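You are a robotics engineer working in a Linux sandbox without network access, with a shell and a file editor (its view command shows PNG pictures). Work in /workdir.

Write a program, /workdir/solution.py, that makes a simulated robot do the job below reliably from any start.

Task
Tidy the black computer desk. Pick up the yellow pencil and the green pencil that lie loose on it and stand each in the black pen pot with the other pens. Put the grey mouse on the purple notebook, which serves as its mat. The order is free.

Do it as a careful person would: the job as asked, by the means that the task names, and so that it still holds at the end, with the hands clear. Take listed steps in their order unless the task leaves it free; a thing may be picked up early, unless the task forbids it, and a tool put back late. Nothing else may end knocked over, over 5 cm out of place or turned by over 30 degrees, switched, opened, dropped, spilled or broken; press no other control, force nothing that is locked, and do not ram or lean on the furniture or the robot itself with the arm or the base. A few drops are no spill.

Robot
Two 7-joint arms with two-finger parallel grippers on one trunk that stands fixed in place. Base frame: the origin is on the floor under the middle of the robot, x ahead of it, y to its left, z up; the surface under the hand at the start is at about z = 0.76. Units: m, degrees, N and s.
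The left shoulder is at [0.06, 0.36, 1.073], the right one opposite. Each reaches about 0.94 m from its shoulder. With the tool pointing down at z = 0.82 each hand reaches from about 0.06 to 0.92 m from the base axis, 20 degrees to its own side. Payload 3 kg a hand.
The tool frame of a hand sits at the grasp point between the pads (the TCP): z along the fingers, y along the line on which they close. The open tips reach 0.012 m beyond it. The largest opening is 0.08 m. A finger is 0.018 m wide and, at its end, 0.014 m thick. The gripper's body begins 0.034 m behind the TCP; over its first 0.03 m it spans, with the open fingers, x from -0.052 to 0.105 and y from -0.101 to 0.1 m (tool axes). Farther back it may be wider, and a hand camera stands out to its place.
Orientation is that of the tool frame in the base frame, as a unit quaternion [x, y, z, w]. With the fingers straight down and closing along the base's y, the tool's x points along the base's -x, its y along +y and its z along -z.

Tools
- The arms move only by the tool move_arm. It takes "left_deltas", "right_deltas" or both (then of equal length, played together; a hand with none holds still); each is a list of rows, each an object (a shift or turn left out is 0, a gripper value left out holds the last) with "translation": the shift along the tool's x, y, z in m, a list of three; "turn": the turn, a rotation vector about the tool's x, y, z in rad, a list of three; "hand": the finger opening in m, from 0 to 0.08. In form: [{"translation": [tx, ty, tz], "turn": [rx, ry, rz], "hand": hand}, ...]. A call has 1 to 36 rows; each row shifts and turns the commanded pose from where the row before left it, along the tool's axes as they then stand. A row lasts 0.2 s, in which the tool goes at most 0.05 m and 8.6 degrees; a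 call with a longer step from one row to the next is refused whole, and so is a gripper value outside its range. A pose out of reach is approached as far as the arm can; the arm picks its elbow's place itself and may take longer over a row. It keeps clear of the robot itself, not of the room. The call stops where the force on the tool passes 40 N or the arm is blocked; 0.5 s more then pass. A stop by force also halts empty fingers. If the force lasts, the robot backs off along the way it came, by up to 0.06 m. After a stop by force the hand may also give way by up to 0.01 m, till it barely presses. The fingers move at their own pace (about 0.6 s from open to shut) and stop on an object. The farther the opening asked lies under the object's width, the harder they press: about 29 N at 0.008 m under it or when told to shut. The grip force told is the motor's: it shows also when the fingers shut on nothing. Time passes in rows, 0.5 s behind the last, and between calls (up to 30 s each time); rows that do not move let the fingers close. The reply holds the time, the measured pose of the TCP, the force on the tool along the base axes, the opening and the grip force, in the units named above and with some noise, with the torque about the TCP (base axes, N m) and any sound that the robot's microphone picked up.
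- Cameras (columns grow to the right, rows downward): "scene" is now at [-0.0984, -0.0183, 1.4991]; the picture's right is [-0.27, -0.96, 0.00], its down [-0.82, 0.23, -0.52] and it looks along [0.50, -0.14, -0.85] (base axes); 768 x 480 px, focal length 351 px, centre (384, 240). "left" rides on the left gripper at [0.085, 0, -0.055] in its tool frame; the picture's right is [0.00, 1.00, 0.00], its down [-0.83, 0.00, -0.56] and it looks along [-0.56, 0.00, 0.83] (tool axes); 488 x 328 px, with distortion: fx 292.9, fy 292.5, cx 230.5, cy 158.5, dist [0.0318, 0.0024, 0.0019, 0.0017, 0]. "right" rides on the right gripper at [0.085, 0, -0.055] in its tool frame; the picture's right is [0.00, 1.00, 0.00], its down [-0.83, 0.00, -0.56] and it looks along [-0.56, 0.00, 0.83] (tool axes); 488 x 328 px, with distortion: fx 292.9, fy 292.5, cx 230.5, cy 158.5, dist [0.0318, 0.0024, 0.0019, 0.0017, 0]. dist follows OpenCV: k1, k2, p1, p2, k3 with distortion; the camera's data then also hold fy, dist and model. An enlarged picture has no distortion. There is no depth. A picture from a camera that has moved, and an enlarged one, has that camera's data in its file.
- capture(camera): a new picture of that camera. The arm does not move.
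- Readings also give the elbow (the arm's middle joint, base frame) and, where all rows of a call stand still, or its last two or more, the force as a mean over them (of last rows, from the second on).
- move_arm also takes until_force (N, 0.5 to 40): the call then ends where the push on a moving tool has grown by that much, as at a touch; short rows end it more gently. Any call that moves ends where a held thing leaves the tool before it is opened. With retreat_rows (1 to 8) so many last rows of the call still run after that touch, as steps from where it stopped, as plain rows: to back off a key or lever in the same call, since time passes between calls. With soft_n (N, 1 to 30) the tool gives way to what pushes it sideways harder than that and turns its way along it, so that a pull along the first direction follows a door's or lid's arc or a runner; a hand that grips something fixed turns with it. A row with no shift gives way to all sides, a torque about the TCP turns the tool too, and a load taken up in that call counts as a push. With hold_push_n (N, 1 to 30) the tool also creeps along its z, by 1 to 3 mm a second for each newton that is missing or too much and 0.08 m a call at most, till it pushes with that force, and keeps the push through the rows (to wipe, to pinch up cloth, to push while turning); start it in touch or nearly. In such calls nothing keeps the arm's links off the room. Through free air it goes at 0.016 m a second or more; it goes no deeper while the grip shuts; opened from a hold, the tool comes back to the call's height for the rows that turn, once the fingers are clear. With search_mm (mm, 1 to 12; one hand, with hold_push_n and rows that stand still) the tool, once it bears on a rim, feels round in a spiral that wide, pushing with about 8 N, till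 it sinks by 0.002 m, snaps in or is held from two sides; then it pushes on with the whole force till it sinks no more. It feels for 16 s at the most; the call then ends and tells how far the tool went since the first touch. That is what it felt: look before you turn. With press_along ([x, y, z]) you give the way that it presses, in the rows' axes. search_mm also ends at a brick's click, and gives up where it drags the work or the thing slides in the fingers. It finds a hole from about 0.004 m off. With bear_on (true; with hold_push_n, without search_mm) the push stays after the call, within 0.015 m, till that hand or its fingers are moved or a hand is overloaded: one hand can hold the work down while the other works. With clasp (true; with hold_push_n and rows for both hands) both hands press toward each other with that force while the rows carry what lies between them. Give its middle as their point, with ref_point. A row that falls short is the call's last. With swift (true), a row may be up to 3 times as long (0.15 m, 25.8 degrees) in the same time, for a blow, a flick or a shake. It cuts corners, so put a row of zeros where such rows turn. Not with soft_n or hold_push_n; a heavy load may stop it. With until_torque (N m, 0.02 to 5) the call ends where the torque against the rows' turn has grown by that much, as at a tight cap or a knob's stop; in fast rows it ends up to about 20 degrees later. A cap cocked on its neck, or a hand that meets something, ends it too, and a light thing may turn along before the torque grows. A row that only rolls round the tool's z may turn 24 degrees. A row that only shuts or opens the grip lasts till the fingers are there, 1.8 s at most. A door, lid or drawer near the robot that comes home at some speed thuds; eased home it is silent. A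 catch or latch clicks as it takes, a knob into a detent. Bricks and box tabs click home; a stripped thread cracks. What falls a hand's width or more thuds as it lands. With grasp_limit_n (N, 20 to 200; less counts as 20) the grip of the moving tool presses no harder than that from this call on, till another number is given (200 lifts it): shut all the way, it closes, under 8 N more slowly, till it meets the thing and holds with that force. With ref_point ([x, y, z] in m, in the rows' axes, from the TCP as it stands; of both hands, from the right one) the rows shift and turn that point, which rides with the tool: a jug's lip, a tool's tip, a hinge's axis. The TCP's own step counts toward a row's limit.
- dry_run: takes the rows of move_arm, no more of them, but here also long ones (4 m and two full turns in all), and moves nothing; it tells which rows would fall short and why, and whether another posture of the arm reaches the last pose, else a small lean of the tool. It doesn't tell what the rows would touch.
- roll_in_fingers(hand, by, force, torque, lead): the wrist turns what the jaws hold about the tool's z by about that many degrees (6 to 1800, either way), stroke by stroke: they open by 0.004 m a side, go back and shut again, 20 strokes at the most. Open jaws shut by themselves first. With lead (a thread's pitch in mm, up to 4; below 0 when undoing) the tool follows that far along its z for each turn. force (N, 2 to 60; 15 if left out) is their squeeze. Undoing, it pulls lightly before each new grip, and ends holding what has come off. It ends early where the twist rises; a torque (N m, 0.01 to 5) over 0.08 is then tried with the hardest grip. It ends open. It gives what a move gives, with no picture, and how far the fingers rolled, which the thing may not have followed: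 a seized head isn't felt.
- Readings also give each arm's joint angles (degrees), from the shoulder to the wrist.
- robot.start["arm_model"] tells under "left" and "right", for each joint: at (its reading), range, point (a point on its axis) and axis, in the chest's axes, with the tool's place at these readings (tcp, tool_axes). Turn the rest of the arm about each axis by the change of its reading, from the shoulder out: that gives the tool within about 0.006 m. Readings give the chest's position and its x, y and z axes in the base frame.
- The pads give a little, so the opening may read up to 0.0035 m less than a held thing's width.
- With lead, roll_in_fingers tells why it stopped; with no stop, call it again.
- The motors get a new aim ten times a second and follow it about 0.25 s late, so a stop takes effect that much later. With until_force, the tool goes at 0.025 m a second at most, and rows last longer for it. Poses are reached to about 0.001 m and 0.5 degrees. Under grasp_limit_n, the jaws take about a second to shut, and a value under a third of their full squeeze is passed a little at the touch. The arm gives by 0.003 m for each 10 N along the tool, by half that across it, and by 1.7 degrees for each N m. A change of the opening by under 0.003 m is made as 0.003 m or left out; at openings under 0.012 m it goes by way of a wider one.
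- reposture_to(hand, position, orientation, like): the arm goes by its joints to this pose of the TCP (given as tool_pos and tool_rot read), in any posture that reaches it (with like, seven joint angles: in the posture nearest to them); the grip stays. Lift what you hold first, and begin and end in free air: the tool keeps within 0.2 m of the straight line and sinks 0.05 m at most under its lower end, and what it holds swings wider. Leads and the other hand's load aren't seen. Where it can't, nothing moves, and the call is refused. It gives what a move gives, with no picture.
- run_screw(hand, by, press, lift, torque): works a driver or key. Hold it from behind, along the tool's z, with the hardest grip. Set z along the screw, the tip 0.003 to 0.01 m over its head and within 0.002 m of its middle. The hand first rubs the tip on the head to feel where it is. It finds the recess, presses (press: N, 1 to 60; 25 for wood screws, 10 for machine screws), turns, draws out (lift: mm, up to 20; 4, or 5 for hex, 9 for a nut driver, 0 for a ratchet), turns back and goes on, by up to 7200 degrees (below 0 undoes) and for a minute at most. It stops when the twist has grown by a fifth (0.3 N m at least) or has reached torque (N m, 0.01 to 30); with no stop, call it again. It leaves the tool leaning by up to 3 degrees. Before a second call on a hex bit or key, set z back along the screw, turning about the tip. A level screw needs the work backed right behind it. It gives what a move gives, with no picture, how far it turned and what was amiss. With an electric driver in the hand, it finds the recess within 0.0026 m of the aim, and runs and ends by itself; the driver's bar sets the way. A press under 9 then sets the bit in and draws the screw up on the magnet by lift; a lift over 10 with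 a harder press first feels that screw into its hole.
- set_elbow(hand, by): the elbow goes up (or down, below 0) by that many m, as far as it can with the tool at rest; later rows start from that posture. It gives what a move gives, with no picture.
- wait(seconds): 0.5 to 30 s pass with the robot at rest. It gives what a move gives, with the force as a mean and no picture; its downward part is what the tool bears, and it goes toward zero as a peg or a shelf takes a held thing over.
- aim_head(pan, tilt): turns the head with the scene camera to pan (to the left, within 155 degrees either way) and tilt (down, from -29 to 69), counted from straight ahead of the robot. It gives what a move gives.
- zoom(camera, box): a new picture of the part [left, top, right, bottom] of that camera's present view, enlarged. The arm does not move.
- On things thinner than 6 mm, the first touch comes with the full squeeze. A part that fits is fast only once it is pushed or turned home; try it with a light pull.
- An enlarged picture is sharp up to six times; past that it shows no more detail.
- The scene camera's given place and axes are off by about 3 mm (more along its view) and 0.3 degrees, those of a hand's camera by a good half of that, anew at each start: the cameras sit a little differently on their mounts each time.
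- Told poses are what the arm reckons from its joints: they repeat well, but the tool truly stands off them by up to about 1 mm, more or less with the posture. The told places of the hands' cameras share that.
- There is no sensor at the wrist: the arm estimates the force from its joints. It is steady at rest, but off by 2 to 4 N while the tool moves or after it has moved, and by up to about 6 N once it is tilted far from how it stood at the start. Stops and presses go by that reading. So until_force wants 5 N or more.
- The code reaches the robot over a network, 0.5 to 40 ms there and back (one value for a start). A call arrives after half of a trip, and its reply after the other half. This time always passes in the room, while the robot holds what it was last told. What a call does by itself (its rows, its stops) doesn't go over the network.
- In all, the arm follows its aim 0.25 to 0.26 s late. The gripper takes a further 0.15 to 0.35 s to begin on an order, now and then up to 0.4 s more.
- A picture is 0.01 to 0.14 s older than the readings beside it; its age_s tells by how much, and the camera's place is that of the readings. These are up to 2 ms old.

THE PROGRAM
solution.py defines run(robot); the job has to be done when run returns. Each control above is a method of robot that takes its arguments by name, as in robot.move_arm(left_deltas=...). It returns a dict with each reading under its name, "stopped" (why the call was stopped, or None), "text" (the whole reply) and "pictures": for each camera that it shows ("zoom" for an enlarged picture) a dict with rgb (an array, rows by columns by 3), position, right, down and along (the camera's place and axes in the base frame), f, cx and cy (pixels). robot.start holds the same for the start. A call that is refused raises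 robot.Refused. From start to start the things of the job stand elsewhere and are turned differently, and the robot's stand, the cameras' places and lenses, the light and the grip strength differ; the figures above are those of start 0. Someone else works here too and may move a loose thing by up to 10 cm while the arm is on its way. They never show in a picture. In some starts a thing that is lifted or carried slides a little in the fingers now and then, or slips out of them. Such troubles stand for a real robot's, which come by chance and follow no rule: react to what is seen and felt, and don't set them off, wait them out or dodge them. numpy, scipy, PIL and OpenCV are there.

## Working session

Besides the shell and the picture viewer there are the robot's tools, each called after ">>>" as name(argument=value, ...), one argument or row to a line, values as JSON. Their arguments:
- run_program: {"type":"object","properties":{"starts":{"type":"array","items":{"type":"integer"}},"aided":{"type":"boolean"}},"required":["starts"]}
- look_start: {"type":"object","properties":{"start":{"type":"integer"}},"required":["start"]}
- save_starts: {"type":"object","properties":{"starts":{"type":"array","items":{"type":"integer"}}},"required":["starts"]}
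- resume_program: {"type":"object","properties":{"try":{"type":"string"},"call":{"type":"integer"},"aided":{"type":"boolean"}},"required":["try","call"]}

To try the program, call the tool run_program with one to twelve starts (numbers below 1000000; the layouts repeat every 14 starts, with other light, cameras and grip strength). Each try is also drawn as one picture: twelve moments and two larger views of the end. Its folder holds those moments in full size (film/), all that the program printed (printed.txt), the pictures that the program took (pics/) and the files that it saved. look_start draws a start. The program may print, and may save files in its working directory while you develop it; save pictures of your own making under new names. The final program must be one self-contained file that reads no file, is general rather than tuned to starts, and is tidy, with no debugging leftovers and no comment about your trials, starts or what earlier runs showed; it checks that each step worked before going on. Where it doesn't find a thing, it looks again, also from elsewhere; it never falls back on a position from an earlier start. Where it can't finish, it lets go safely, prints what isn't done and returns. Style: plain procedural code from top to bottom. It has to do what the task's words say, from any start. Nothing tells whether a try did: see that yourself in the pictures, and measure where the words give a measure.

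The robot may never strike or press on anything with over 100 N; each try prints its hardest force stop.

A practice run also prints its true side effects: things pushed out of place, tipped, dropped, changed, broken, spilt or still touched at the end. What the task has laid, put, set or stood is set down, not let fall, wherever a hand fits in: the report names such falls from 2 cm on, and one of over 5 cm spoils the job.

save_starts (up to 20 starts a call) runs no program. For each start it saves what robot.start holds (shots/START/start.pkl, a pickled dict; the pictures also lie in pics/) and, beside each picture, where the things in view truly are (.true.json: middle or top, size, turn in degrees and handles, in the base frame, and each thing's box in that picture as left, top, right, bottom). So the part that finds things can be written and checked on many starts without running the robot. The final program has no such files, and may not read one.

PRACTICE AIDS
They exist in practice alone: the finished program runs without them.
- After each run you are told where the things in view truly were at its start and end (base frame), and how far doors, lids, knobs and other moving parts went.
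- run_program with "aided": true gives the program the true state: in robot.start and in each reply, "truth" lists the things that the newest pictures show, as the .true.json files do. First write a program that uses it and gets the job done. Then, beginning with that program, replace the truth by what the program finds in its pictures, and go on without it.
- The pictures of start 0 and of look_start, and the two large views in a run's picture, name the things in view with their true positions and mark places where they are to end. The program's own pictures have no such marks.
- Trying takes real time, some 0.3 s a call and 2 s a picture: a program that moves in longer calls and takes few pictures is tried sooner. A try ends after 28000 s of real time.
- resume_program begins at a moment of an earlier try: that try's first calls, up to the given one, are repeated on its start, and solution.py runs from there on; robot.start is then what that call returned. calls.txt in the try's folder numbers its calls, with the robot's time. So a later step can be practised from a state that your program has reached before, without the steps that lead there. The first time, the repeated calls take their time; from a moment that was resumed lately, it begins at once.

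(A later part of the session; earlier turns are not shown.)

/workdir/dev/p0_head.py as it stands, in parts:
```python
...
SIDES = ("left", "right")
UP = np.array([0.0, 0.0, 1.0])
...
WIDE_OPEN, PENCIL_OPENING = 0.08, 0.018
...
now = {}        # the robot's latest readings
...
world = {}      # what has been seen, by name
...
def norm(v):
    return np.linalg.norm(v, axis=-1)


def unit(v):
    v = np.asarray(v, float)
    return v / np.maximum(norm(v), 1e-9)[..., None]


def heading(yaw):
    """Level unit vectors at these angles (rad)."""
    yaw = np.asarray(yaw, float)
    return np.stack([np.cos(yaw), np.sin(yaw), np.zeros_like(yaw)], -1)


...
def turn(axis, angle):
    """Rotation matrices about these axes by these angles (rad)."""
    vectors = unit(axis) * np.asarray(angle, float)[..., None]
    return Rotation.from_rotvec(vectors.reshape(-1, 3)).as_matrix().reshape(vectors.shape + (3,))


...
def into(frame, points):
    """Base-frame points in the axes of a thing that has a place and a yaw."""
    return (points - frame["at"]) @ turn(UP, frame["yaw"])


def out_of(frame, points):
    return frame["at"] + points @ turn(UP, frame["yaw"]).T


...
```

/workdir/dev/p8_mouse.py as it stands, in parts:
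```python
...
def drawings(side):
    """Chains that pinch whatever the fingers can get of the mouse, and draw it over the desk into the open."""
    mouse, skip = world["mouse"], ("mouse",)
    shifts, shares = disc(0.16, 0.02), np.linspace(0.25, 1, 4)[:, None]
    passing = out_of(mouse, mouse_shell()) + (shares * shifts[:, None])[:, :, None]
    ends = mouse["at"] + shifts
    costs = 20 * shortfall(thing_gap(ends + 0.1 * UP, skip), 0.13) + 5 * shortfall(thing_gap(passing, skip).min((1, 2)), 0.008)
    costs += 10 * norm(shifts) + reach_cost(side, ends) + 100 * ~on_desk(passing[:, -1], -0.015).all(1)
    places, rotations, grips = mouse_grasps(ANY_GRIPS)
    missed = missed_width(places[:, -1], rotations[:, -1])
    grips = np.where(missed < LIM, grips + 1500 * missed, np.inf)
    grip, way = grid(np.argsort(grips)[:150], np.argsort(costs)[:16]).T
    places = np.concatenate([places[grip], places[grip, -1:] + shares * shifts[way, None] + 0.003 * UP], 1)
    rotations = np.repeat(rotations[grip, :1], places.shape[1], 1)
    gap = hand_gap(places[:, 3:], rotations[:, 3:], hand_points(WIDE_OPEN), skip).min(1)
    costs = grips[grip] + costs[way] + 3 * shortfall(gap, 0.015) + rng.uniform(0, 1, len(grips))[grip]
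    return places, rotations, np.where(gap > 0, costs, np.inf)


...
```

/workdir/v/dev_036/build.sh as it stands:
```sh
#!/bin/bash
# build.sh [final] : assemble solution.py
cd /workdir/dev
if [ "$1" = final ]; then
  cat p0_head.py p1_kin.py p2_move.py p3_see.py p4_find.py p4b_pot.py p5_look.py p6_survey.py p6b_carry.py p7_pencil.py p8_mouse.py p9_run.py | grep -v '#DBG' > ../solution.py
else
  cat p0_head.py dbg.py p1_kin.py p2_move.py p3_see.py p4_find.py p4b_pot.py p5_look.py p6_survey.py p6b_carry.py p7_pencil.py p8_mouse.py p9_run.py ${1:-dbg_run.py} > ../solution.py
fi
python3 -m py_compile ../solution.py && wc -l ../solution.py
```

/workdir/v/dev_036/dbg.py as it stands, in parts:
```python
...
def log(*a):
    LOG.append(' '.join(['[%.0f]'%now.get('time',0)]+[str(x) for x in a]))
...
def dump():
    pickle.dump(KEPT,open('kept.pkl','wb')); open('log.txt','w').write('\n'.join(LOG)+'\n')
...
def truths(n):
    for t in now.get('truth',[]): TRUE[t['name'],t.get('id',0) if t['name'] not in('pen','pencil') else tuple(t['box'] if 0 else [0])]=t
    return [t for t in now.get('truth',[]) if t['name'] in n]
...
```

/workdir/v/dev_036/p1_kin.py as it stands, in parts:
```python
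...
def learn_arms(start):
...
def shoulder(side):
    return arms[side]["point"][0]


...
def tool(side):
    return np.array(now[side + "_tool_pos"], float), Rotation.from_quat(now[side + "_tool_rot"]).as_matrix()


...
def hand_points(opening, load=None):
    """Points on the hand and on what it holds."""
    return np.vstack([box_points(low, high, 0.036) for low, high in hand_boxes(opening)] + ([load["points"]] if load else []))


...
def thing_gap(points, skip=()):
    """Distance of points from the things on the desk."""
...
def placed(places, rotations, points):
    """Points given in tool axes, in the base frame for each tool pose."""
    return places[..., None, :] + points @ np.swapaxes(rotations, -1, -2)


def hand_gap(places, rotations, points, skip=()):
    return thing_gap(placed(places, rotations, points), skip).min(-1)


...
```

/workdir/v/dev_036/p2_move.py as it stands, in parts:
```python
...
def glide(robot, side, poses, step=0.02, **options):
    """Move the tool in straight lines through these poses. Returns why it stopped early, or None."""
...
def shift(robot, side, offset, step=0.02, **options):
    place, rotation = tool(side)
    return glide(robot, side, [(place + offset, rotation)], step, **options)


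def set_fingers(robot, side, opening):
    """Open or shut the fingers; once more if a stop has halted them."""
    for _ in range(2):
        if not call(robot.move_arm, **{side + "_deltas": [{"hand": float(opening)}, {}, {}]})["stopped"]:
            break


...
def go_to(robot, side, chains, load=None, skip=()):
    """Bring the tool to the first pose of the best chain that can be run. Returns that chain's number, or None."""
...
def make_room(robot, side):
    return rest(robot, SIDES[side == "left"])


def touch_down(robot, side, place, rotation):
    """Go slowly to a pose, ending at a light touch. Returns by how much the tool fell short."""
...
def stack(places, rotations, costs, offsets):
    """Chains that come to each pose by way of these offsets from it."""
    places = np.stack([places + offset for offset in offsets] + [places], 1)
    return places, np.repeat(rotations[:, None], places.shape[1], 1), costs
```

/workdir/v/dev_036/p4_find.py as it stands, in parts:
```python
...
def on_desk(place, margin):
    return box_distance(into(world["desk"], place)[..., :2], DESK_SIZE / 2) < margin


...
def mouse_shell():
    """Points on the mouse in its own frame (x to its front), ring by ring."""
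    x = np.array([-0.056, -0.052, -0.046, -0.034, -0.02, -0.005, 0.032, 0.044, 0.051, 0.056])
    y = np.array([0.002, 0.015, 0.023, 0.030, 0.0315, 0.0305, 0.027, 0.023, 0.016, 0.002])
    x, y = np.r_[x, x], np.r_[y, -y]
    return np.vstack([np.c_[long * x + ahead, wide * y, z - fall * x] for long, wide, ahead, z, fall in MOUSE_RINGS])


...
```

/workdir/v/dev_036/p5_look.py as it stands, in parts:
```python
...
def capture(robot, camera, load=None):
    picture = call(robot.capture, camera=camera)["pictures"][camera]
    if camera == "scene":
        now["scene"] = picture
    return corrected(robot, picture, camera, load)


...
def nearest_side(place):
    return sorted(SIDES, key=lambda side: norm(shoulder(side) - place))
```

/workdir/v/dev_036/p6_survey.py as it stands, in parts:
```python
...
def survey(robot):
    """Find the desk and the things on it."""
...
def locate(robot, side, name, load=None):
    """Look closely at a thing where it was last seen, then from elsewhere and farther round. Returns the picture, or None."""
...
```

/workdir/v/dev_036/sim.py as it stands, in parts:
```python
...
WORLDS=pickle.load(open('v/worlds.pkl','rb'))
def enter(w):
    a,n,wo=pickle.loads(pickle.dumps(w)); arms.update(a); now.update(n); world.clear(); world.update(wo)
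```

```bash
cd /workdir; cat dev/p6_survey.py; sed -n 150,260p dev/p4_find.py
```

```text
# ---------------------------------------------------------------- the survey

def middle_of(name):
    return world[name]["ends"].mean(0) if name in PENCILS else world[name]["at"]


def notice(picture, name):
    """Look for a thing in a picture and note where it is. Returns whether it was seen."""
    if name in PENCILS:
        paint = find_paint(picture, name)
        found = None if paint is None else as_pencil(paint)
    elif name == "pot":
        rough = spot_pot(picture)
        centre = None if rough is None else find_pot(picture, rough, 0.08)
        found = None if centre is None else {"at": centre}
    else:
        found = {"mouse": find_mouse, "notebook": find_notebook, "keyboard": find_keyboard}[name](picture)
    if found:
        world[name] = found
    seen(name, found)  #DBG
    return bool(found)


def search(robot, name, load=None):
    """Look all over the desk for a thing, from above with the hands."""
    last = middle_of(name) if name in world else world["desk"]["at"]
    spots = out_of(world["desk"], grid([-0.1], [-0.28, 0, 0.28], [0]))
    for spot in spots[np.argsort(norm(spots - last))]:
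        for side in [load["side"]] if load else nearest_side(spot):
            if make_room(robot, side) and look_down(robot, side, spot, 0.42, load):
                if notice(capture(robot, side, load), name):
                    return True
                break
    return False


def desk_views(robot):
    """Pictures that may show the screen: by the head as it stands and turned about, then by a hand from high up."""
    picture = capture(robot, "scene")
    yield picture
    for turned in (0.6, -0.6, 1.2, -1.2):
        yield face(robot, 0.7 * heading(yaw_of(picture["along"]) + turned) + 0.9 * UP)
    spot = world["gaze"]["at"]
    side = nearest_side(spot)[0]
    for turned in (-1, 1, -2, 2, 0):
        outward = heading(yaw_of(spot - shoulder(side)) + turned)
        eyes = spot + np.outer([0.24, 0.18, 0.12], outward) + 0.68 * UP
        if go_to(robot, side, view_poses(spot - 0.1 * outward + 0.1 * UP, eyes, np.arange(3.0), None)) is not None:
            yield capture(robot, side)


def find_the_desk(robot):
    view = robot.start["pictures"]["scene"]
    world["gaze"] = {"at": at_height(view, np.add(view["position"], view["along"]), DESK_Z)}
    for side in SIDES:
        draw_back(robot, side)
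    for picture in desk_views(robot):
        desk = find_desk(picture)
        if desk:
            world["desk"] = desk
            return True
    return False


def measure_keyboard(robot):
    """See the keyboard from nearer than the head can, and take the head's error out of its place and the desk's."""
    rough = world["keyboard"]
    for side in nearest_side(rough["at"]):
        if make_room(robot, side) and look_down(robot, side, rough["at"], 0.42):
            world["keyboard"] = find_keyboard(capture(robot, side), rough) or rough
            world["desk"]["at"] += world["keyboard"]["at"] - rough["at"]
            seen("keyboard", rough); seen("keyboard", world["keyboard"]); log("screen", out_of(world["desk"], np.r_[SCREEN_ON_DESK, 0]).round(3))  #DBG
            return


def survey(robot):
    """Find the desk and the things on it."""
    if not find_the_desk(robot):
        return False
    rest_both(robot)
    picture = face(robot, world["desk"]["at"])
    world["desk"] = find_desk(picture) or world["desk"]
    picture = prepare(picture)
    for name in SIZE:
        notice(picture, name)
    for y in (-0.2, 0.2):
        half = enlarge(robot, "scene", out_of(world["desk"], grid([-0.3, 0.3], [y - 0.25, y + 0.25], [0])))
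        for name in ("pot", "mouse") + PENCILS:
            if name not in world:
                notice(half, name)
    for name in ("pot", "keyboard", "notebook", "mouse") + PENCILS:
        if name not in world:
            search(robot, name)
    if "keyboard" in world:
        measure_keyboard(robot)
    return True


def locate(robot, side, name, load=None):
    """Look closely at a thing where it was last seen, then from elsewhere and farther round. Returns the picture, or None."""
    blind = []
    for distance in (0.28, 0.42, 0.28, 0.28, None, 0.28, 0.28):
        before = middle_of(name)
        if distance is None:
            if not search(robot, name, load) or not make_room(robot, side):
                break
            continue
        aslant = distance < 0.3 and blind and look_aslant(robot, side, before, distance, 0.4, blind, load)
        if aslant or look_down(robot, side, before, distance, load):
            picture = capture(robot, side, load)
            if not notice(picture, name):
                blind.append(picture["position"])
            elif distance < 0.3 and norm(middle_of(name) - before) < 0.08:
                return picture
    return None


def study_pot(robot, side, load=None):
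    """Look at the pot from several sides, and note where it is and how everything stands in it."""
    pictures, centres = [], []
    for _ in range(6):
        target = world["pot"]["at"] + 0.11 * UP
        if pictures:
            there = look_aslant(robot, side, target, 0.27, 0.55, [picture["position"] for picture in pictures], load)
        else:
            there = look_down(robot, side, target, 0.27, load)
        if not there:
            break
        picture = enlarge(robot, side, surroundings(world["pot"]["at"], 0.06, 0.19), load)
        centre = find_pot(picture, world["pot"]["at"], 0.03)
        if centre is None or pictures and norm(centre - centres[0]) > 0.012:
            pictures, centres = [], []
            if not notice(capture(robot, side, load), "pot") and not search(robot, "pot", load):
                break
            continue
        world["pot"]["at"] = centre
        pictures.append(picture)
        centres.append(centre)
        if len(pictures) == 4:
            break
    if len(pictures) < 2:
        return False
    centre, error = reconcile(pictures, centres)
    if side not in mounts:
        mounts[side] = error
    world["pot"] = {"at": centre, "sticks": {}, "side": side}
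    pictures = [dict(picture, position=picture["position"] + centre - own) for picture, own in zip(pictures, centres)]
    for colour in STICKS:
        if colour not in names(load):
            ends, score = fit_stick(pictures, colour, {} if colour in PENCILS else world["pot"]["sticks"])
            seen(colour, {"ends": ends, "score": score})  #DBG
            if score > 0.1:
                world["pot"]["sticks"][colour] = ends
                world.pop(colour, None)
    seen("pot", world["pot"]); log("mount", side, (error * 1000).round(1))  #DBG
    return True


def pot_has_moved(robot, load):
    """Whether the head's camera shows the pot somewhere else than where it was studied."""
    centre = world["pot"]["at"]
    picture = enlarge(robot, "scene", surroundings(centre, 0.12, 0.1), load)
    centres = centre + disc(0.11, 0.003)
    scores = ring_score(picture, centres)
    there = scores[norm(centres - centre) < 0.015].max()
    showing = sample(picture, picture["clear"], surroundings(centre, POT_RADIUS, POT_RIM - DESK_Z)[8:]).mean()
    log("pot check", round(there, 2), round(scores.max(), 2), (1000 * (centres[scores.argmax()] - centre)).round(), "clear", showing)  #DBG
    return there < 0.5 * showing and scores.max() > there + 0.15


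        if score > 0.5:
            return as_thing(pose) | {"score": score}
    return None


def mouse_shell():
    """Points on the mouse in its own frame (x to its front), ring by ring."""
    x = np.array([-0.056, -0.052, -0.046, -0.034, -0.02, -0.005, 0.032, 0.044, 0.051, 0.056])
    y = np.array([0.002, 0.015, 0.023, 0.030, 0.0315, 0.0305, 0.027, 0.023, 0.016, 0.002])
    x, y = np.r_[x, x], np.r_[y, -y]
    return np.vstack([np.c_[long * x + ahead, wide * y, z - fall * x] for long, wide, ahead, z, fall in MOUSE_RINGS])


def hull_outline(points):
    """Evenly spaced places round the hull of points in a plane, and the outward normals there."""
    hull = cv2.convexHull(points.astype(np.float32), clockwise=False)[:, 0].astype(float)
    sides = np.roll(hull, -1, 0) - hull
    way = np.r_[0, np.cumsum(norm(sides))]
    stations = np.arange(64) / 64 * way[-1]
    index = np.searchsorted(way[:-1], stations, "right") - 1
    along = unit(sides[index])
    return hull[index] + along * (stations - way[index])[:, None], along[:, ::-1] * [1, -1]


def mouse_edge(picture, image, mouse, reach):
    """The step in an image across the outline of a mouse, the step along it, and where that outline shows."""
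    edge, normals = hull_outline(project(picture, out_of(mouse, mouse_shell())))
    normals = normals * reach / pixel_size(picture, mouse["at"])
    pairs = edge + np.array([-normals, normals, normals[:, ::-1] * [1, -1], normals[:, ::-1] * [-1, 1]])
    values = pick(image, pairs)
    return values[0] - values[1], values[2] - values[3], pick(picture["clear"], pairs[:2]).min(0)


def find_mouse(picture):
    """The mouse: a smooth grey oval with a dark wheel."""
    grey = picture["light"] - 1.2 * ramp(picture["hsv"][1], 0.12, 0.3)

    def fit(mouse, reach):
        across, _, clear = mouse_edge(picture, grey, mouse, reach)
        return np.mean(np.tanh(across / 0.3) * clear)

    def looks(mouse):
        """Credit for a dark wheel, less what the shell lacks in evenness."""
        shell = sample(picture, grey, out_of(mouse, grid(np.linspace(-0.04, 0, 9), np.linspace(-0.014, 0.014, 7), [0.034])))
        wheel = sample(picture, picture["light"], out_of(mouse, grid(np.linspace(0.022, 0.036, 5), [-0.002, 0, 0.002], [0.03])))
        return 0.3 * np.clip(np.median(shell) - np.percentile(wheel, 20), 0, 0.6) - 2 * max(np.std(shell) - 0.12, 0)

    edge, normals = hull_outline(mouse_shell()[:, :2])
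    points = level(np.vstack([edge * 0.8, edge * 0.5, edge + 0.008 * normals, edge + 0.014 * normals]), 0.022)
    relative = np.clip(grey - np.median(picture["light"]), -0.2, 0.9) * picture["clear"]
    matches = best_matches([(picture, relative)], points, np.repeat([1, -1], 2 * len(edge)), 0.004, 4, np.radians(np.arange(0, 180, 10)))
    best = {"score": 0.75}
    for pose in [match + [0, 0, flip] for match in matches for flip in (0, np.pi)]:
        for reach in (0.006, 0.002):
            floor = floor_at(as_thing(pose)["at"])
            pose, score = refine(lambda x: fit(as_thing(x, floor), reach), pose, [reach, reach, 25 * reach])
        mouse = as_thing(pose, floor)
        best = max(best, mouse | {"score": score + looks(mouse)}, key=lambda found: found["score"])
    return best if "at" in best else None


def mouse_still_there(picture):
    """Whether a close picture shows the mouse's outline, light on dark or dark on glare, where it was last seen."""
    mouse, scores = world["mouse"], []
    steps = np.linspace(-0.004, 0.004, 5)
    for change in grid(steps, steps, [-0.05, 0, 0.05]):
        across, along, clear = mouse_edge(picture, picture["light"], as_thing(pose_of(mouse) + change, mouse["at"][2] - DESK_Z), 0.0015)
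        across = np.abs(ndimage.uniform_filter1d(across, 5, mode="wrap"))
        along = ndimage.uniform_filter1d(np.abs(along), 3, mode="wrap")
        scores.append(np.sum(np.maximum(across - along, 0) / (across + along + 0.05) * clear) / max(clear.sum(), 24))
    log("mouse there", round(max(scores), 2)); DBGV["m"] = max(scores)  #DBG
    return max(scores) > 0.42


def paint_of(picture, name):
    """How much of a pencil's colour each pixel holds; a blurred picture spreads this but keeps its sum."""
    return likeness(picture, name) * np.ptp(picture["colour"], axis=2) * picture["clear"]


def trace_pencil(picture, name, a, b):
    """Follow a pencil's paint, and any glare on it, near the line from a to b. Gives its ends and its share of the way."""
    paint, paleness = paint_of(picture, name), picture["colour"].min(2) / 255
    for _ in range(3):
        axis = unit(b - a)
        across = unit(np.cross(axis, (a + b) / 2 - picture["position"]))
        s = np.arange(-0.06, norm(b - a) + 0.06, 0.0005)
        t = np.linspace(-0.011, 0.011, 45)
        strip, pale = (sample(picture, image, a + s[:, None, None] * axis + t[:, None] * across) for image in (paint, paleness))
        between = (s > 0) & (s < norm(b - a))
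        deepest = np.percentile(strip.max(1)[between], 80)
        tinted = strip.max(1) > max(12, 0.25 * deepest)
        glare = ramp(pale, 0.55, 0.8) * ramp(pale - pale[:, [0, -1]].max(1, keepdims=True), 0.15, 0.3) * tinted[:, None]
        strip = np.maximum(strip, deepest * ndimage.grey_opening(glare, (50, 1)))
        amount = strip.sum(1)
        usual = np.percentile(amount[between], 80)
        on = (amount > 0.35 * usual) & (amount < 1.8 * usual) & tinted
        labels, count = ndimage.label(ndimage.binary_closing(ndimage.binary_opening(on, np.ones(6)), np.ones(50)))
        if not count:
            return None
        on &= labels == 1 + np.argmax(np.bincount(labels)[1:])
        line = np.polyfit(s[on], strip[on] @ t / amount[on], 1, w=np.minimum(amount[on], usual) ** 2)
        a, b = (a + end * axis + np.polyval(line, end) * across for end in s[on][[0, -1]])
    narrow = np.median(amount[on] / strip[on].max(1)) * (t[1] - t[0]) < 0.013
    return (a, b, np.sum(on) * 0.0005 / max(norm(b - a), 1e-3)) if narrow else None


def find_paint(picture, name):
    """Where a pencil's paint begins and ends, the eraser's side first, as if it lay on the desk."""
    along = np.linspace(-0.066, 0.066, 45)
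    points = level(grid(along, [0, -0.011, 0.011]), PENCIL_TOP)
    weights = np.tile([1, -0.7, -0.7], len(along)) / len(along)
```

```bash
cd /workdir; cat > dev/x_press.py <<'E'
def tm():
    T=truths(('computer mouse',)); return (np.array(T[0]['centre']),T[0]['yaw']) if T else (np.zeros(3),0)
def run(robot):
    import traceback
    try:
        now.update({key: value for key, value in robot.start.items() if key != "pictures"})
        learn_arms(robot.start); survey(robot)
        side=nearest_side(world['mouse']['at'])[0]; make_room(robot,side); home=world['mouse']['at'].copy()
        for spot,tilt,push in (([-0.012,0],45,10),([-0.012,0],45,6),([-0.012,0.013],45,10),([-0.034,0],55,10),([0.025,0],45,10),([-0.012,0],0,10)):
            set_fingers(robot,side,WIDE_OPEN)
            locate(robot,side,'mouse'); m=world['mouse']; c0,y0=tm()
            set_fingers(robot,side,0)
            top=out_of(m,np.r_[spot,0.036])
            yaws=np.arange(24)*np.pi/12
            R=turn(UP,yaws)@turn([0,1,0],np.radians(-tilt))@np.diag([-1.0,1.0,-1.0])
            log('tool',R[0].round(2).tolist())
            pts=placed(np.zeros((24,3)),R,np.array([[-0.009,0,0.012],[0.009,0,0.012]])); low=pts[np.arange(24),pts[...,2].argmin(1)]
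            P=top-low; pull=-heading(yaws)
            ch=stack(P,R,None,[0.08*UP,0.02*UP])[:2]
            gap=hand_gap(*ch,hand_points(0),('mouse',)).min(1)
            endgap=thing_gap(out_of(m,mouse_shell())+0.05*pull[:,None],('mouse',)).min(1)
            costs=np.where((gap>0.01)&(endgap>0.01)&on_desk(m['at']+0.05*pull,-0.07),20*norm(m['at']+0.05*pull-home)-(3*pull@unit(top*[1,1,0]-m['at']*[1,1,0]) if abs(spot[0]+0.012)>0.001 else 3*pull@heading(m['yaw']+np.pi/2) if spot[1] else 0),np.inf)
            w=go_to(robot,side,(*ch,costs),skip=('mouse',))
            if w is None: log('no way'); continue
            glide(robot,side,[(ch[0][w,1],R[w])]); short=touch_down(robot,side,P[w]-0.012*UP,R[w]); p0=tool(side)[0]
            st=shift(robot,side,0.05*pull[w],0.005,hold_push_n=push,press_along=(-UP@R[w]).tolist())
            p1=tool(side)[0]; f=now[side+'_force']; shift(robot,side,0.05*UP); capture(robot,side); c1,y1=tm()
            log('PRESS',spot,tilt,push,'pull in mouse',(pull[w]@turn(UP,m['yaw'])).round(2),'short',round(short,4),'tool',(p1-p0).round(3),'mouse',(c1-c0).round(3),round(y1-y0),st,f)
            world['mouse']=dict(m,at=m['at']+(c1-c0)*[1,1,0])
    except Exception: print(traceback.format_exc()[-400:]); log(traceback.format_exc())
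    finally: dump()
E
sed -i 's/missed < LIM/missed < 0.004/' dev/p8_mouse.py; dev/build.sh x_press.py; python3 - <<'E'
import sys; sys.path.insert(0,'dev')
from sim import *
for s,w in WORLDS:
    enter(w); print(s%14,world['mouse']['at'].round(2),into(world['desk'],world['mouse']['at']).round(2),[norm((world['mouse']['at']-shoulder(x))[:2]).round(2) for x in SIDES], thing_gap(world['mouse']['at']+0.05*UP,('mouse',)).round(2))
E
```

```text
2022 ../solution.py
0 [ 0.41 -0.5   0.76] [-0.18 -0.38  0.  ] [np.float64(0.93), np.float64(0.37)] 0.2
1 [ 0.56 -0.41  0.76] [-0.02 -0.29  0.  ] [np.float64(0.92), np.float64(0.5)] 0.08
2 [ 0.37 -0.39  0.76] [-0.16 -0.32 -0.  ] [np.float64(0.81), np.float64(0.31)] 0.09
3 [ 0.46 -0.32  0.76] [-0.17 -0.34  0.  ] [np.float64(0.78), np.float64(0.4)] 0.17
4 [ 0.45 -0.31  0.76] [-0.08 -0.34  0.  ] [np.float64(0.77), np.float64(0.39)] 0.09
5 [ 0.17 -0.74  0.76] [-0.18 -0.23  0.  ] [np.float64(1.11), np.float64(0.4)] 0.09
6 [ 0.56 -0.43  0.76] [-0.02 -0.31  0.  ] [np.float64(0.94), np.float64(0.51)] 0.09
7 [ 0.58 -0.49  0.76] [-0.   -0.36  0.  ] [np.float64(0.99), np.float64(0.54)] 0.08
8 [ 0.41 -0.48  0.76] [-0.17 -0.35  0.  ] [np.float64(0.9), np.float64(0.37)] 0.13
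9 [ 0.61 -0.44  0.76] [-0.01 -0.33  0.  ] [np.float64(0.98), np.float64(0.56)] 0.09
10 [ 0.63 -0.48  0.76] [-0.01 -0.31  0.  ] [np.float64(1.02), np.float64(0.59)] 0.08
11 [ 0.59 -0.46  0.76] [ 0.01 -0.34  0.  ] [np.float64(0.98), np.float64(0.54)] 0.07
12 [ 0.43 -0.53  0.76] [-0.2  -0.37  0.  ] [np.float64(0.97), np.float64(0.41)] 0.26
```

>>> run_program(
  starts=[12],
  aided=true,
)

```text
start 12: the program ran to its end; ended at 194 s after 132 calls; force stops 0; side effects: none; picture: runs/037_start12/film.png
truly, at the start (base frame, m): pencil middle [0.373, -0.062, 0.764], turned -82.0 degrees; pen pot middle [0.663, -0.102, 0.809], turned 160.0 degrees; pencil middle [0.47, 0.237, 0.764], turned 180.0 degrees; computer mouse middle [0.43, -0.532, 0.779], turned 170.0 degrees; notebook middle [0.75, 0.162, 0.766], turned 95.0 degrees; pen middle [0.667, -0.13, 0.835], turned 96.0 degrees; pen middle [0.637, -0.091, 0.835], turned -18.0 degrees; marker pen middle [0.678, -0.11, 0.831], turned -94.0 degrees; pen middle [0.657, -0.074, 0.835], turned -80.0 degrees
truly, at the end (base frame, m): pencil middle [0.373, -0.062, 0.764], turned -82.0 degrees; pen pot middle [0.663, -0.102, 0.809], turned 160.0 degrees; pencil middle [0.47, 0.237, 0.764], turned 180.0 degrees; computer mouse middle [0.489, -0.499, 0.779], turned 169.0 degrees; notebook middle [0.75, 0.162, 0.766], turned 95.0 degrees; bobbin middle [0.644, -0.864, 0.821], turned -147.0 degrees; pen middle [0.667, -0.13, 0.835], turned 96.0 degrees; pen middle [0.637, -0.091, 0.835], turned -18.0 degrees; marker pen middle [0.678, -0.11, 0.831], turned -94.0 degrees; bobbin middle [0.711, -0.866, 0.821], turned -171.0 degrees
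```

```bash
cd /workdir; grep -E "PRESS|tool|no way|Error|STOP" runs/037_start12/log.txt | cut -c1-260
```

```text
[24] tool [[-0.71, 0.0, 0.71], [0.0, 1.0, 0.0], [-0.71, 0.0, -0.71]]
[38] touch 6 stopped in row 22 (right hand): the force on the tool changed by as much as was asked; the commanded pose now lies on the row's li [ 0.3  0.6 13.7] [0.0, -1.9, 3.0]
[40] touch 9 stopped in row 6 (right hand): the force on the tool changed by as much as was asked; the commanded pose now lies on the row's lin [ 0.4  0.4 13.7] [0.6, -1.6, 2.6]
[43] PRESS [-0.012, 0] 45 10 pull in mouse [-0.94  0.33  0.  ] short 0.0137 tool [ 0.024  0.041 -0.   ] mouse [0.023 0.039 0.   ] -1 None [-0.6, -5.7, 11.3]
[55] tool [[-0.71, 0.0, 0.71], [0.0, 1.0, 0.0], [-0.71, 0.0, -0.71]]
[69] touch 6 stopped in row 24 (right hand): the force on the tool changed by as much as was asked; the commanded pose now lies on the row's li [ 0.1 -0.5 13.6] [-1.4, -0.9, -0.3]
[70] touch 9 stopped in row 5 (right hand): the force on the tool changed by as much as was asked; the commanded pose now lies on the row's lin [ 0.4 -0.6 13.6] [-0.9, 0.6, -1.2]
[74] STOP call stopped in row 2 (right hand): the arm was blocked; the commanded pose is now the measured one [array([0.386, 0.409, 1.263]), array([ 0.503, -0.496,  0.815])]
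[74] PRESS [-0.012, 0] 45 6 pull in mouse [0.05 1.   0.  ] short 0.0136 tool [ 0.046 -0.012 -0.001] mouse [ 0.042 -0.012  0.   ] 0 None [-2.7, 0.4, 3.0]
[87] tool [[-0.71, 0.0, 0.71], [0.0, 1.0, 0.0], [-0.71, 0.0, -0.71]]
[103] touch 6 stopped in row 22 (right hand): the force on the tool changed by as much as was asked; the commanded pose now lies on the row's li [-0.5  0.7 13.4] [0.0, -0.8, 2.3]
[104] touch 9 stopped in row 4 (right hand): the force on the tool changed by as much as was asked; the commanded pose now lies on the row's lin [-0.1  0.8 13.4] [-0.7, 0.1, 2.1]
[108] PRESS [-0.012, 0.013] 45 10 pull in mouse [-0.95  0.31  0.  ] short 0.0134 tool [ 0.024  0.042 -0.   ] mouse [0.024 0.043 0.   ] 0 None [-3.6, -4.3, 8.4]
[118] tool [[-0.57, 0.0, 0.82], [0.0, 1.0, 0.0], [-0.82, 0.0, -0.57]]
[132] touch 6 stopped in row 23 (right hand): the force on the tool changed by as much as was asked; the commanded pose now lies on the row's li [ 0.2 -1.1 12.3] [2.0, -2.6, 2.8]
[134] touch 9 stopped in row 4 (right hand): the force on the tool changed by as much as was asked; the commanded pose now lies on the row's lin [-0.1 -0.9 12.2] [-0.3, -1.4, 3.4]
[137] PRESS [-0.034, 0] 55 10 pull in mouse [-0.9  -0.44  0.  ] short 0.0123 tool [-0.013  0.047 -0.002] mouse [0. 0. 0.] -1 None [3.0, -6.5, 8.9]
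[149] tool [[-0.71, 0.0, 0.71], [0.0, 1.0, 0.0], [-0.71, 0.0, -0.71]]
[163] touch 6 stopped in row 28 (right hand): the force on the tool changed by as much as was asked; the commanded pose now lies on the row's li [-0.1 -0.8  8.3] [4.4, 2.0, 2.4]
[165] touch 9 stopped in row 6 (right hand): the force on the tool changed by as much as was asked; the commanded pose now lies on the row's lin [-0.1 -0.5  8.1] [3.3, 2.9, 3.0]
[169] PRESS [0.025, 0] 45 10 pull in mouse [ 0.95 -0.3   0.  ] short 0.0081 tool [-0.024 -0.042 -0.019] mouse [ 0.003 -0.002  0.   ] 1 None [1.9, 2.2, 0.4]
[180] tool [[-1.0, 0.0, 0.0], [0.0, 1.0, 0.0], [0.0, 0.0, -1.0]]
[188] touch 6 stopped in row 22 (right hand): the force on the tool changed by as much as was asked; the commanded pose now lies on the row's li [ 0.7 -0.8 13.4] [2.6, -0.5, 2.5]
[190] touch 9 stopped in row 5 (right hand): the force on the tool changed by as much as was asked; the commanded pose now lies on the row's lin [ 0.3 -0.7 13.3] [1.8, 1.0, 2.6]
[194] PRESS [-0.012, 0] 0 10 pull in mouse [ 0.84 -0.55  0.  ] short 0.0133 tool [-0.033 -0.035  0.   ] mouse [-0.033 -0.035  0.   ] 0 None [3.9, 3.3, 12.3]
```

```bash
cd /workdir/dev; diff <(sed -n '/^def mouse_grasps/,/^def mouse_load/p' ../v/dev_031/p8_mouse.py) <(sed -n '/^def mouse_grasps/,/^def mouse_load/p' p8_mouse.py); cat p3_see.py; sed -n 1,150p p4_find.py
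```

```text
1,2c1,2
< def mouse_grasps(onward=0):
<     """Chains for grasps across the mouse's waist, each with a further cost for the way on from it."""
---
> def mouse_grasps(grips=FIRM_GRIPS, onward=0):
>     """Chains for grasps across the mouse, each with a further cost for the way on from it."""
4,6c4,7
<     flip, along, tilt = grid([0, np.pi], [-0.012, -0.024, 0.002, 0.016], MOUSE_TILTS).T
<     rotations = turn(UP, mouse["yaw"] + flip) @ turn([0, 1, 0], tilt) @ np.diag([-1.0, 1.0, -1.0])
<     places = out_of(mouse, np.c_[along, 0 * along, 0.017 + 0.003 * np.abs(tilt)])
---
>     yaw, along, tilt, lean = (grid(*grips) * [np.pi / 180, 1, np.pi / 180, np.pi / 180]).T
>     rotations = turn(UP, mouse["yaw"] + yaw) @ turn([1, 0, 0], lean) @ turn([0, 1, 0], tilt) @ np.diag([-1.0, 1.0, -1.0])
>     places = out_of(mouse, np.c_[along, 0 * along, 0.017 + 0.003 * np.abs(tilt) + 0.045 * np.abs(lean)])
>     chains = stack(places, rotations, None, [0.05 * UP - 0.06 * rotations[..., 2], -0.06 * rotations[..., 2]])[:2]
9,12c10,13
<     gap = np.minimum(hand_gap(places, rotations, points, ("mouse",)), body[..., 2].min(1) - mouse["at"][2] - 0.005)
<     costs = 2 * np.abs(tilt) + 60 * np.abs(along + 0.012) + 5 * shortfall(gap, 0.015) + onward
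<     back = -rotations[..., 2]
<     return stack(places, rotations, np.where(gap > -0.002, costs, np.inf), [0.06 * back + 0.05 * UP, 0.06 * back])
---
>     gap = np.minimum(hand_gap(*chains, points, ("mouse",)).min(1), body[..., 2].min(1) - mouse["at"][2] - 0.005)
>     fits = hand_distance(places, rotations, WIDE_OPEN, out_of(mouse, mouse_shell())).min(1) > 0.002
>     costs = 2 * np.abs(tilt) + 60 * np.abs(along + 0.012) + 5 * np.abs(np.sin(yaw)) + 8 * np.abs(lean)
>     return *chains, np.where(fits & (gap > -0.002), costs + 5 * shortfall(gap, 0.015) + onward, np.inf)
# ---------------------------------------------------------------- pictures

def camera_axes(picture):
    return np.array([picture["right"], picture["down"], picture["along"]], float)


def project(picture, points):
    """Pixel places (column, row) of base-frame points; far outside the picture for points it cannot show."""
    local = (points - picture["position"]) @ camera_axes(picture).T
    depth = np.maximum(local[..., 2], 1e-3)
    x, y = np.clip(local[..., 0] / depth, -3, 3), np.clip(local[..., 1] / depth, -3, 3)
    k1, k2, p1, p2, k3 = picture.get("dist", np.zeros(5))
    r = np.minimum(x * x + y * y, 2)
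    gain = 1 + r * (k1 + r * (k2 + r * k3))
    x, y = x * gain + 2 * p1 * x * y + p2 * (r + 2 * x * x), y * gain + p1 * (r + 2 * y * y) + 2 * p2 * x * y
    pixels = np.stack([picture["cx"] + picture["f"] * x, picture["cy"] + picture.get("fy", picture["f"]) * y], -1)
    return np.where(local[..., 2:] > 0.01, pixels - 0.5, -1e4)


def rays(picture, pixels):
    matrix = np.array([[picture["f"], 0, picture["cx"]], [0, picture.get("fy", picture["f"]), picture["cy"]], [0, 0, 1]])
    flat = cv2.undistortPoints(np.reshape(pixels, (-1, 1, 2)) + 0.5, matrix, np.array(picture.get("dist", np.zeros(5))))
    return unit(np.c_[flat[:, 0], np.ones(len(flat))] @ camera_axes(picture))


def at_height(picture, points, z):
    """Where the lines of sight through these points meet the height z."""
    sight = points - picture["position"]
    return picture["position"] + sight * ((z - picture["position"][2]) / sight[..., 2:])


def pick(image, pixels):
    """The values of an image at pixel places; 0 outside it."""
    flat = pixels.astype(np.float32).reshape(-1, 2)
    rows = np.pad(flat, ((0, -len(flat) % 1024), (0, 0))).reshape(-1, 1024, 2)
    values = cv2.remap(np.asarray(image, np.float32), rows, None, cv2.INTER_LINEAR)
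    return values.reshape((-1,) + image.shape[2:])[:len(flat)].reshape(pixels.shape[:-1] + image.shape[2:])


def sample(picture, image, points):
    """The values of an image of the picture's size at base-frame points."""
    return pick(image, project(picture, points))


def blur(image, sigma):
    return cv2.GaussianBlur(np.asarray(image, np.float32), (0, 0), sigma)


def hsv(rgb):
    """Hue (degrees), saturation and value (0 to 1)."""
    return np.moveaxis(cv2.cvtColor(np.asarray(rgb, np.float32) / 255, cv2.COLOR_RGB2HSV), -1, 0)


def hue_near(hue, middle, width):
    return ramp(np.abs((hue - middle + 180) % 360 - 180), 1.25 * width, 0.75 * width)


def refine(score, start, steps):
    """Climb from start to the nearest peak of a score."""
    start = np.asarray(start, float)
    result = optimize.minimize(lambda x: -score(x), start, method="Nelder-Mead",
                               options={"initial_simplex": np.vstack([start, start + np.diag(steps)]),
                                        "xatol": 1e-4, "fatol": 1e-4})
    return result.x, -result.fun


def posed(poses, points):
    """Points of a thing's own frame in the base frame, for each pose (x, y, yaw) of the thing."""
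    poses = np.asarray(poses, float)
    return placed(poses * [1, 1, 0], turn(UP, poses[..., 2]), points)


def outline(half, count):
    """Points round a rectangle, and the outward normals there."""
    t = (np.arange(count) + 0.5) / count * 2 - 1
    one = np.ones(count)
    points = np.vstack([np.c_[one, t], np.c_[-one, t], np.c_[t, one], np.c_[t, -one]])
    return points * half, np.trunc(points)


# ---------------------------------------------------------------- finding the desk by its monitor

def find_desk(picture):
    """The desk's middle and yaw, from the violet screen that stands on it, or None."""
    hue, saturation, value = picture["hsv"]
    violet = hue_near(hue, 244, 15) * ramp(saturation, 0.2, 0.35) * ramp(value, 0.13, 0.22)
    labels, count = ndimage.label(ndimage.binary_opening(violet > 0.5, iterations=2))
    if not count:
        return None
    pixels = np.argwhere(labels == 1 + np.argmax(np.bincount(labels.ravel())[1:]))[:, ::-1]
    sight = rays(picture, pixels.mean(0))[0]
    middle = np.array([0, (SCREEN_BOTTOM + SCREEN_TOP) / 2])
    if len(pixels) < 500 or sight[2] > -0.1:
        return None
    edge, normals = outline(np.array([SCREEN_WIDTH, SCREEN_TOP - SCREEN_BOTTOM]) / 2, 14)

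    def contrast(poses, image, reach, spread=0):
        inner, outer = (sample(picture, image, posed(poses, np.c_[np.zeros(len(edge)), middle + edge + s * normals]))
                        for s in (spread - reach, spread + reach))
        return np.mean(inner * (1 - outer), -1)

    guess = at_height(picture, picture["position"] + sight, middle[1])
    offsets = np.arange(-0.24, 0.25, 0.02)
    poses = np.r_[guess[:2], yaw_of(sight)] + grid(offsets, offsets, np.radians(np.arange(-75, 76, 5)))
    scores = contrast(poses, blur(violet, 2), 0.02)
    fits = []
    for pose in poses[np.argsort(-scores)[:6]]:
        fit = np.r_[pose, 0, 0]
        for reach in (0.012, 0.005):
            image = blur(violet, 0.5 * reach / pixel_size(picture, guess))
            fit, score = refine(lambda x: contrast(x[:3], image, reach, np.clip(x[3:], -0.008, 0.008)),
                                fit, reach * np.array([1, 1, 3, 0.5, 0.5]))
        fits.append((score, *fit[:3]))
    score, *pose = max(fits)
    log("desk", np.round(pose, 3), round(score, 2))  #DBG
    if score < 0.42:
        return None
    return {"at": posed(pose, np.array([[*-SCREEN_ON_DESK, DESK_Z]]))[0], "yaw": pose[2]}


# ---------------------------------------------------------------- finding things in pictures

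def prepare(picture, load=None):
    """Add to a picture its colours with the cast taken out, and the part that neither robot nor monitor hides."""
    rgb = blur(picture["rgb"], 0.7)
    _, saturation, value = hsv(rgb)
    grey = (saturation < 0.22) & (value > 0.1) & (value < 0.85)
    cast = np.median(rgb[grey] / rgb[grey].mean(1, keepdims=True), 0) if grey.mean() > 0.05 else 1
    picture["colour"] = rgb / cast
    picture["hsv"] = hsv(picture["colour"])
    picture["light"] = np.log(picture["colour"].mean(2) + 12)
    clear = np.ones(rgb.shape[:2], np.uint8)
    corners = grid(*[[-1, 1]] * 3)
    shapes = [out_of(frame, box_points(-half, half, 0.03)) for frame, half in solids()[:1] if "desk" in world]
    for side in SIDES:
        shapes += [placed(*tool(side), (high + low + corners * (high - low)) / 2)
                   for low, high in hand_boxes(now[side + "_width"])]
        centres, radii = arm_balls(side, joints(side)[None])
        base = [(shoulder(side) - drop * UP, 0.09) for drop in (0, 0.08, 0.16, 0.24)]
        shapes += [centre + radius * unit(grid(*[[-1, 0, 1]] * 3)) for centre, radius in [*zip(centres[0], radii[:-4]), *base]]
    if load:
        shapes.append(placed(*tool(load["side"]), load["points"]))
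    for shape in shapes:
        sight = shape - picture["position"]
        ahead = shape[sight @ picture["along"] > np.maximum(0.35 * norm(sight), 0.011)]
        if len(ahead):
            cv2.fillConvexPoly(clear, cv2.convexHull(project(picture, ahead).astype(np.int32)), 0)
    picture["clear"] = clear.astype(np.float32)
    return picture


def likeness(picture, colour):
    """How much each pixel looks like a colour, from 0 to 1."""
    hue, saturation, value = picture["hsv"]
    if colour == "white":
        return ramp(saturation, 0.25, 0.15) * ramp(value / np.median(value), 1.4, 1.9)
    if colour in ("black", "silver"):
        light = picture["light"]
        glint = ramp(cv2.morphologyEx(light, cv2.MORPH_TOPHAT, np.ones((11, 11))), 0.2, 0.7) * ramp(light - np.median(light), 0, 0.3)
        dark = cv2.morphologyEx(np.minimum(light, np.median(light) + 0.2), cv2.MORPH_BLACKHAT, np.ones((35, 35)))
        return ramp(saturation, 0.5, 0.35) * np.maximum(glint, ramp(dark, 0.25, 0.7) * (colour == "black"))
    middle, width, least = {"yellow pencil": (53, 14, 0.3), "green pencil": (112, 24, 0.2), "purple": (284, 26, 0.1),
                            "red": (2, 16, 0.4), "blue": (219, 15, 0.35)}[colour]
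    return hue_near(hue, middle, width) * ramp(saturation, 0.7 * least, 1.3 * least) * ramp(value, 0.08, 0.16)


def pixel_size(picture, place):
    return norm(place - picture["position"]) / picture["f"]


def on_desk(place, margin):
    return box_distance(into(world["desk"], place)[..., :2], DESK_SIZE / 2) < margin


def desk_map(height, cell, margin=0.05):
    """A grid of points over the desk."""
    half = DESK_SIZE / 2 + margin
    x, y = (np.arange(-h, h, cell) for h in half)
    return out_of(world["desk"], grid(x, y, [height])).reshape(len(x), len(y), 3)


def best_matches(views, points, weights, cell, count, turns):
    """The poses (x, y, yaw) on the desk at which weighted points of a thing gather most from (picture, image) pairs."""
    places, fine = desk_map(points[0, 2] - DESK_Z, cell), desk_map(points[0, 2] - DESK_Z, cell / 2)
    flat = cv2.resize(sum(sample(*view, fine) for view in views), places.shape[1::-1], interpolation=cv2.INTER_AREA)
    reach = int(norm(points[:, :2]).max() / cell) + 2
    scores = []
    for yaw in turns:
        kernel = np.zeros((2 * reach + 1,) * 2, np.float32)
        cells = np.round((points @ turn(UP, yaw).T)[:, :2] / cell).astype(int) + reach
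        np.add.at(kernel, tuple(cells.T), weights)
        scores.append(cv2.filter2D(flat, -1, kernel, borderType=cv2.BORDER_CONSTANT))
    best, which = np.max(scores, 0), np.argmax(scores, 0)
    peaks = np.argwhere((best == ndimage.maximum_filter(best, int(0.04 / cell))) & (best > 0))
    peaks = peaks[np.argsort(-best[tuple(peaks.T)])[:count]]
    return [np.r_[places[i, j, :2], world["desk"]["yaw"] + turns[which[i, j]]] for i, j in peaks]


def level(points, height):
    return np.c_[points, np.full(len(points), DESK_Z + height)]


def as_thing(pose, floor=0.0):
    return {"at": np.r_[pose[:2], DESK_Z + floor], "yaw": pose[2]}


def pose_of(thing):
    return np.r_[thing["at"][:2], thing["yaw"]]


def floor_at(place):
    """How high above the desk a thing at this place lies."""
    for name, top in (("notebook", SIZE["notebook"][2]), ("keyboard", 0.022)):
        if name in world and box_distance(into(world[name], place)[:2], SIZE[name][:2] / 2) < 0:
            return top
    return 0.0


def find_notebook(*pictures, guess=None):
    """The notebook: a purple oblong. A guess is kept to unless the pictures speak against it."""
    half, top = SIZE["notebook"][:2] / 2, SIZE["notebook"][2]
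    views = []
    for picture in pictures:
        purple, glare = likeness(picture, "purple"), ramp(picture["hsv"][2], 0.55, 0.75)
        views.append((picture, blur((purple - (1 - purple) * (1 - glare)) * picture["clear"], 1.5)))
    inside = grid(np.linspace(-0.95, 0.95, 20), np.linspace(-0.95, 0.95, 15)) * half
    edge, normals = outline(half, 16)
    points = level(np.vstack([inside, edge - 0.003 * normals, edge + 0.003 * normals]), top)
    weights = np.r_[np.ones(len(inside)), np.full(len(edge), 1.5), np.full(len(edge), -1.5)]
    weights /= np.abs(weights).sum()

    def fit(pose):
        return np.clip(sum(sample(*view, posed(pose, points)) for view in views), -1, 1) @ weights

    for pose in best_matches(views, points, weights, 0.006, 1, np.radians(np.arange(0, 180, 5))):
        pose, score = refine(fit, pose, [0.005, 0.005, 0.05])
        log("notebook fit", round(score, 2), guess and round(fit(pose_of(guess)), 2)); DBGV["n"] = score, guess and fit(pose_of(guess))  #DBG
        if guess and norm(pose[:2] - guess["at"][:2]) < 0.027:
            break
        if score > (max(0.2, fit(pose_of(guess)) + 0.15) if guess else 0.45):
            return as_thing(pose) | {"score": score}
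    return guess


def find_keyboard(picture, guess=None):
    """The keyboard: a light frame round a field of keys. With a guess, only that is refined."""
    half = SIZE["keyboard"][:2] / 2
    edge, normals = outline(half - 0.008, 24)
    edge = edge + 0.008 * normals
    rise = 0.014 + 0.04 * edge[:, 0]
    if guess:
        poses = [pose_of(guess)]
    else:
        scale = pixel_size(picture, world["desk"]["at"])
        detail = blur(np.abs(picture["light"] - blur(picture["light"], 0.004 / scale)).clip(0, 0.2), 0.004 / scale)
        inside = grid(np.linspace(-0.9, 0.9, 8), np.linspace(-0.97, 0.97, 24)) * half
        points = level(np.vstack([inside, edge + 0.018 * normals]), 0.02)
        weights = np.r_[np.ones(len(inside)) / len(inside), -0.7 * np.ones(len(edge)) / len(edge)]
        poses = best_matches([(picture, (detail - 0.03) * picture["clear"])], points, weights, 0.005, 1, np.radians(np.arange(-90, 90, 3)))

    def contrast(pose, reach):
        pairs = posed(pose, np.vstack([level(edge + s * normals, rise) for s in (-reach, reach)])).reshape(pose.shape[:-1] + (2, -1, 3))
        light, clear = sample(picture, picture["light"], pairs), sample(picture, picture["clear"], pairs).min(-2)
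        return np.sum(np.clip((light[..., 0, :] - light[..., 1, :]) / 0.4, -0.3, 1) * clear, -1) / len(edge)

    for pose in poses:
        near = pose + grid(np.arange(-0.018, 0.019, 0.003), np.arange(-0.018, 0.019, 0.003), np.arange(-0.04, 0.05, 0.02))
        pose = near[np.argmax(contrast(near, 0.003))]
        pose, score = refine(lambda x: contrast(x, 0.002), pose, [0.002, 0.002, 0.01])
        if score > 0.5:
```

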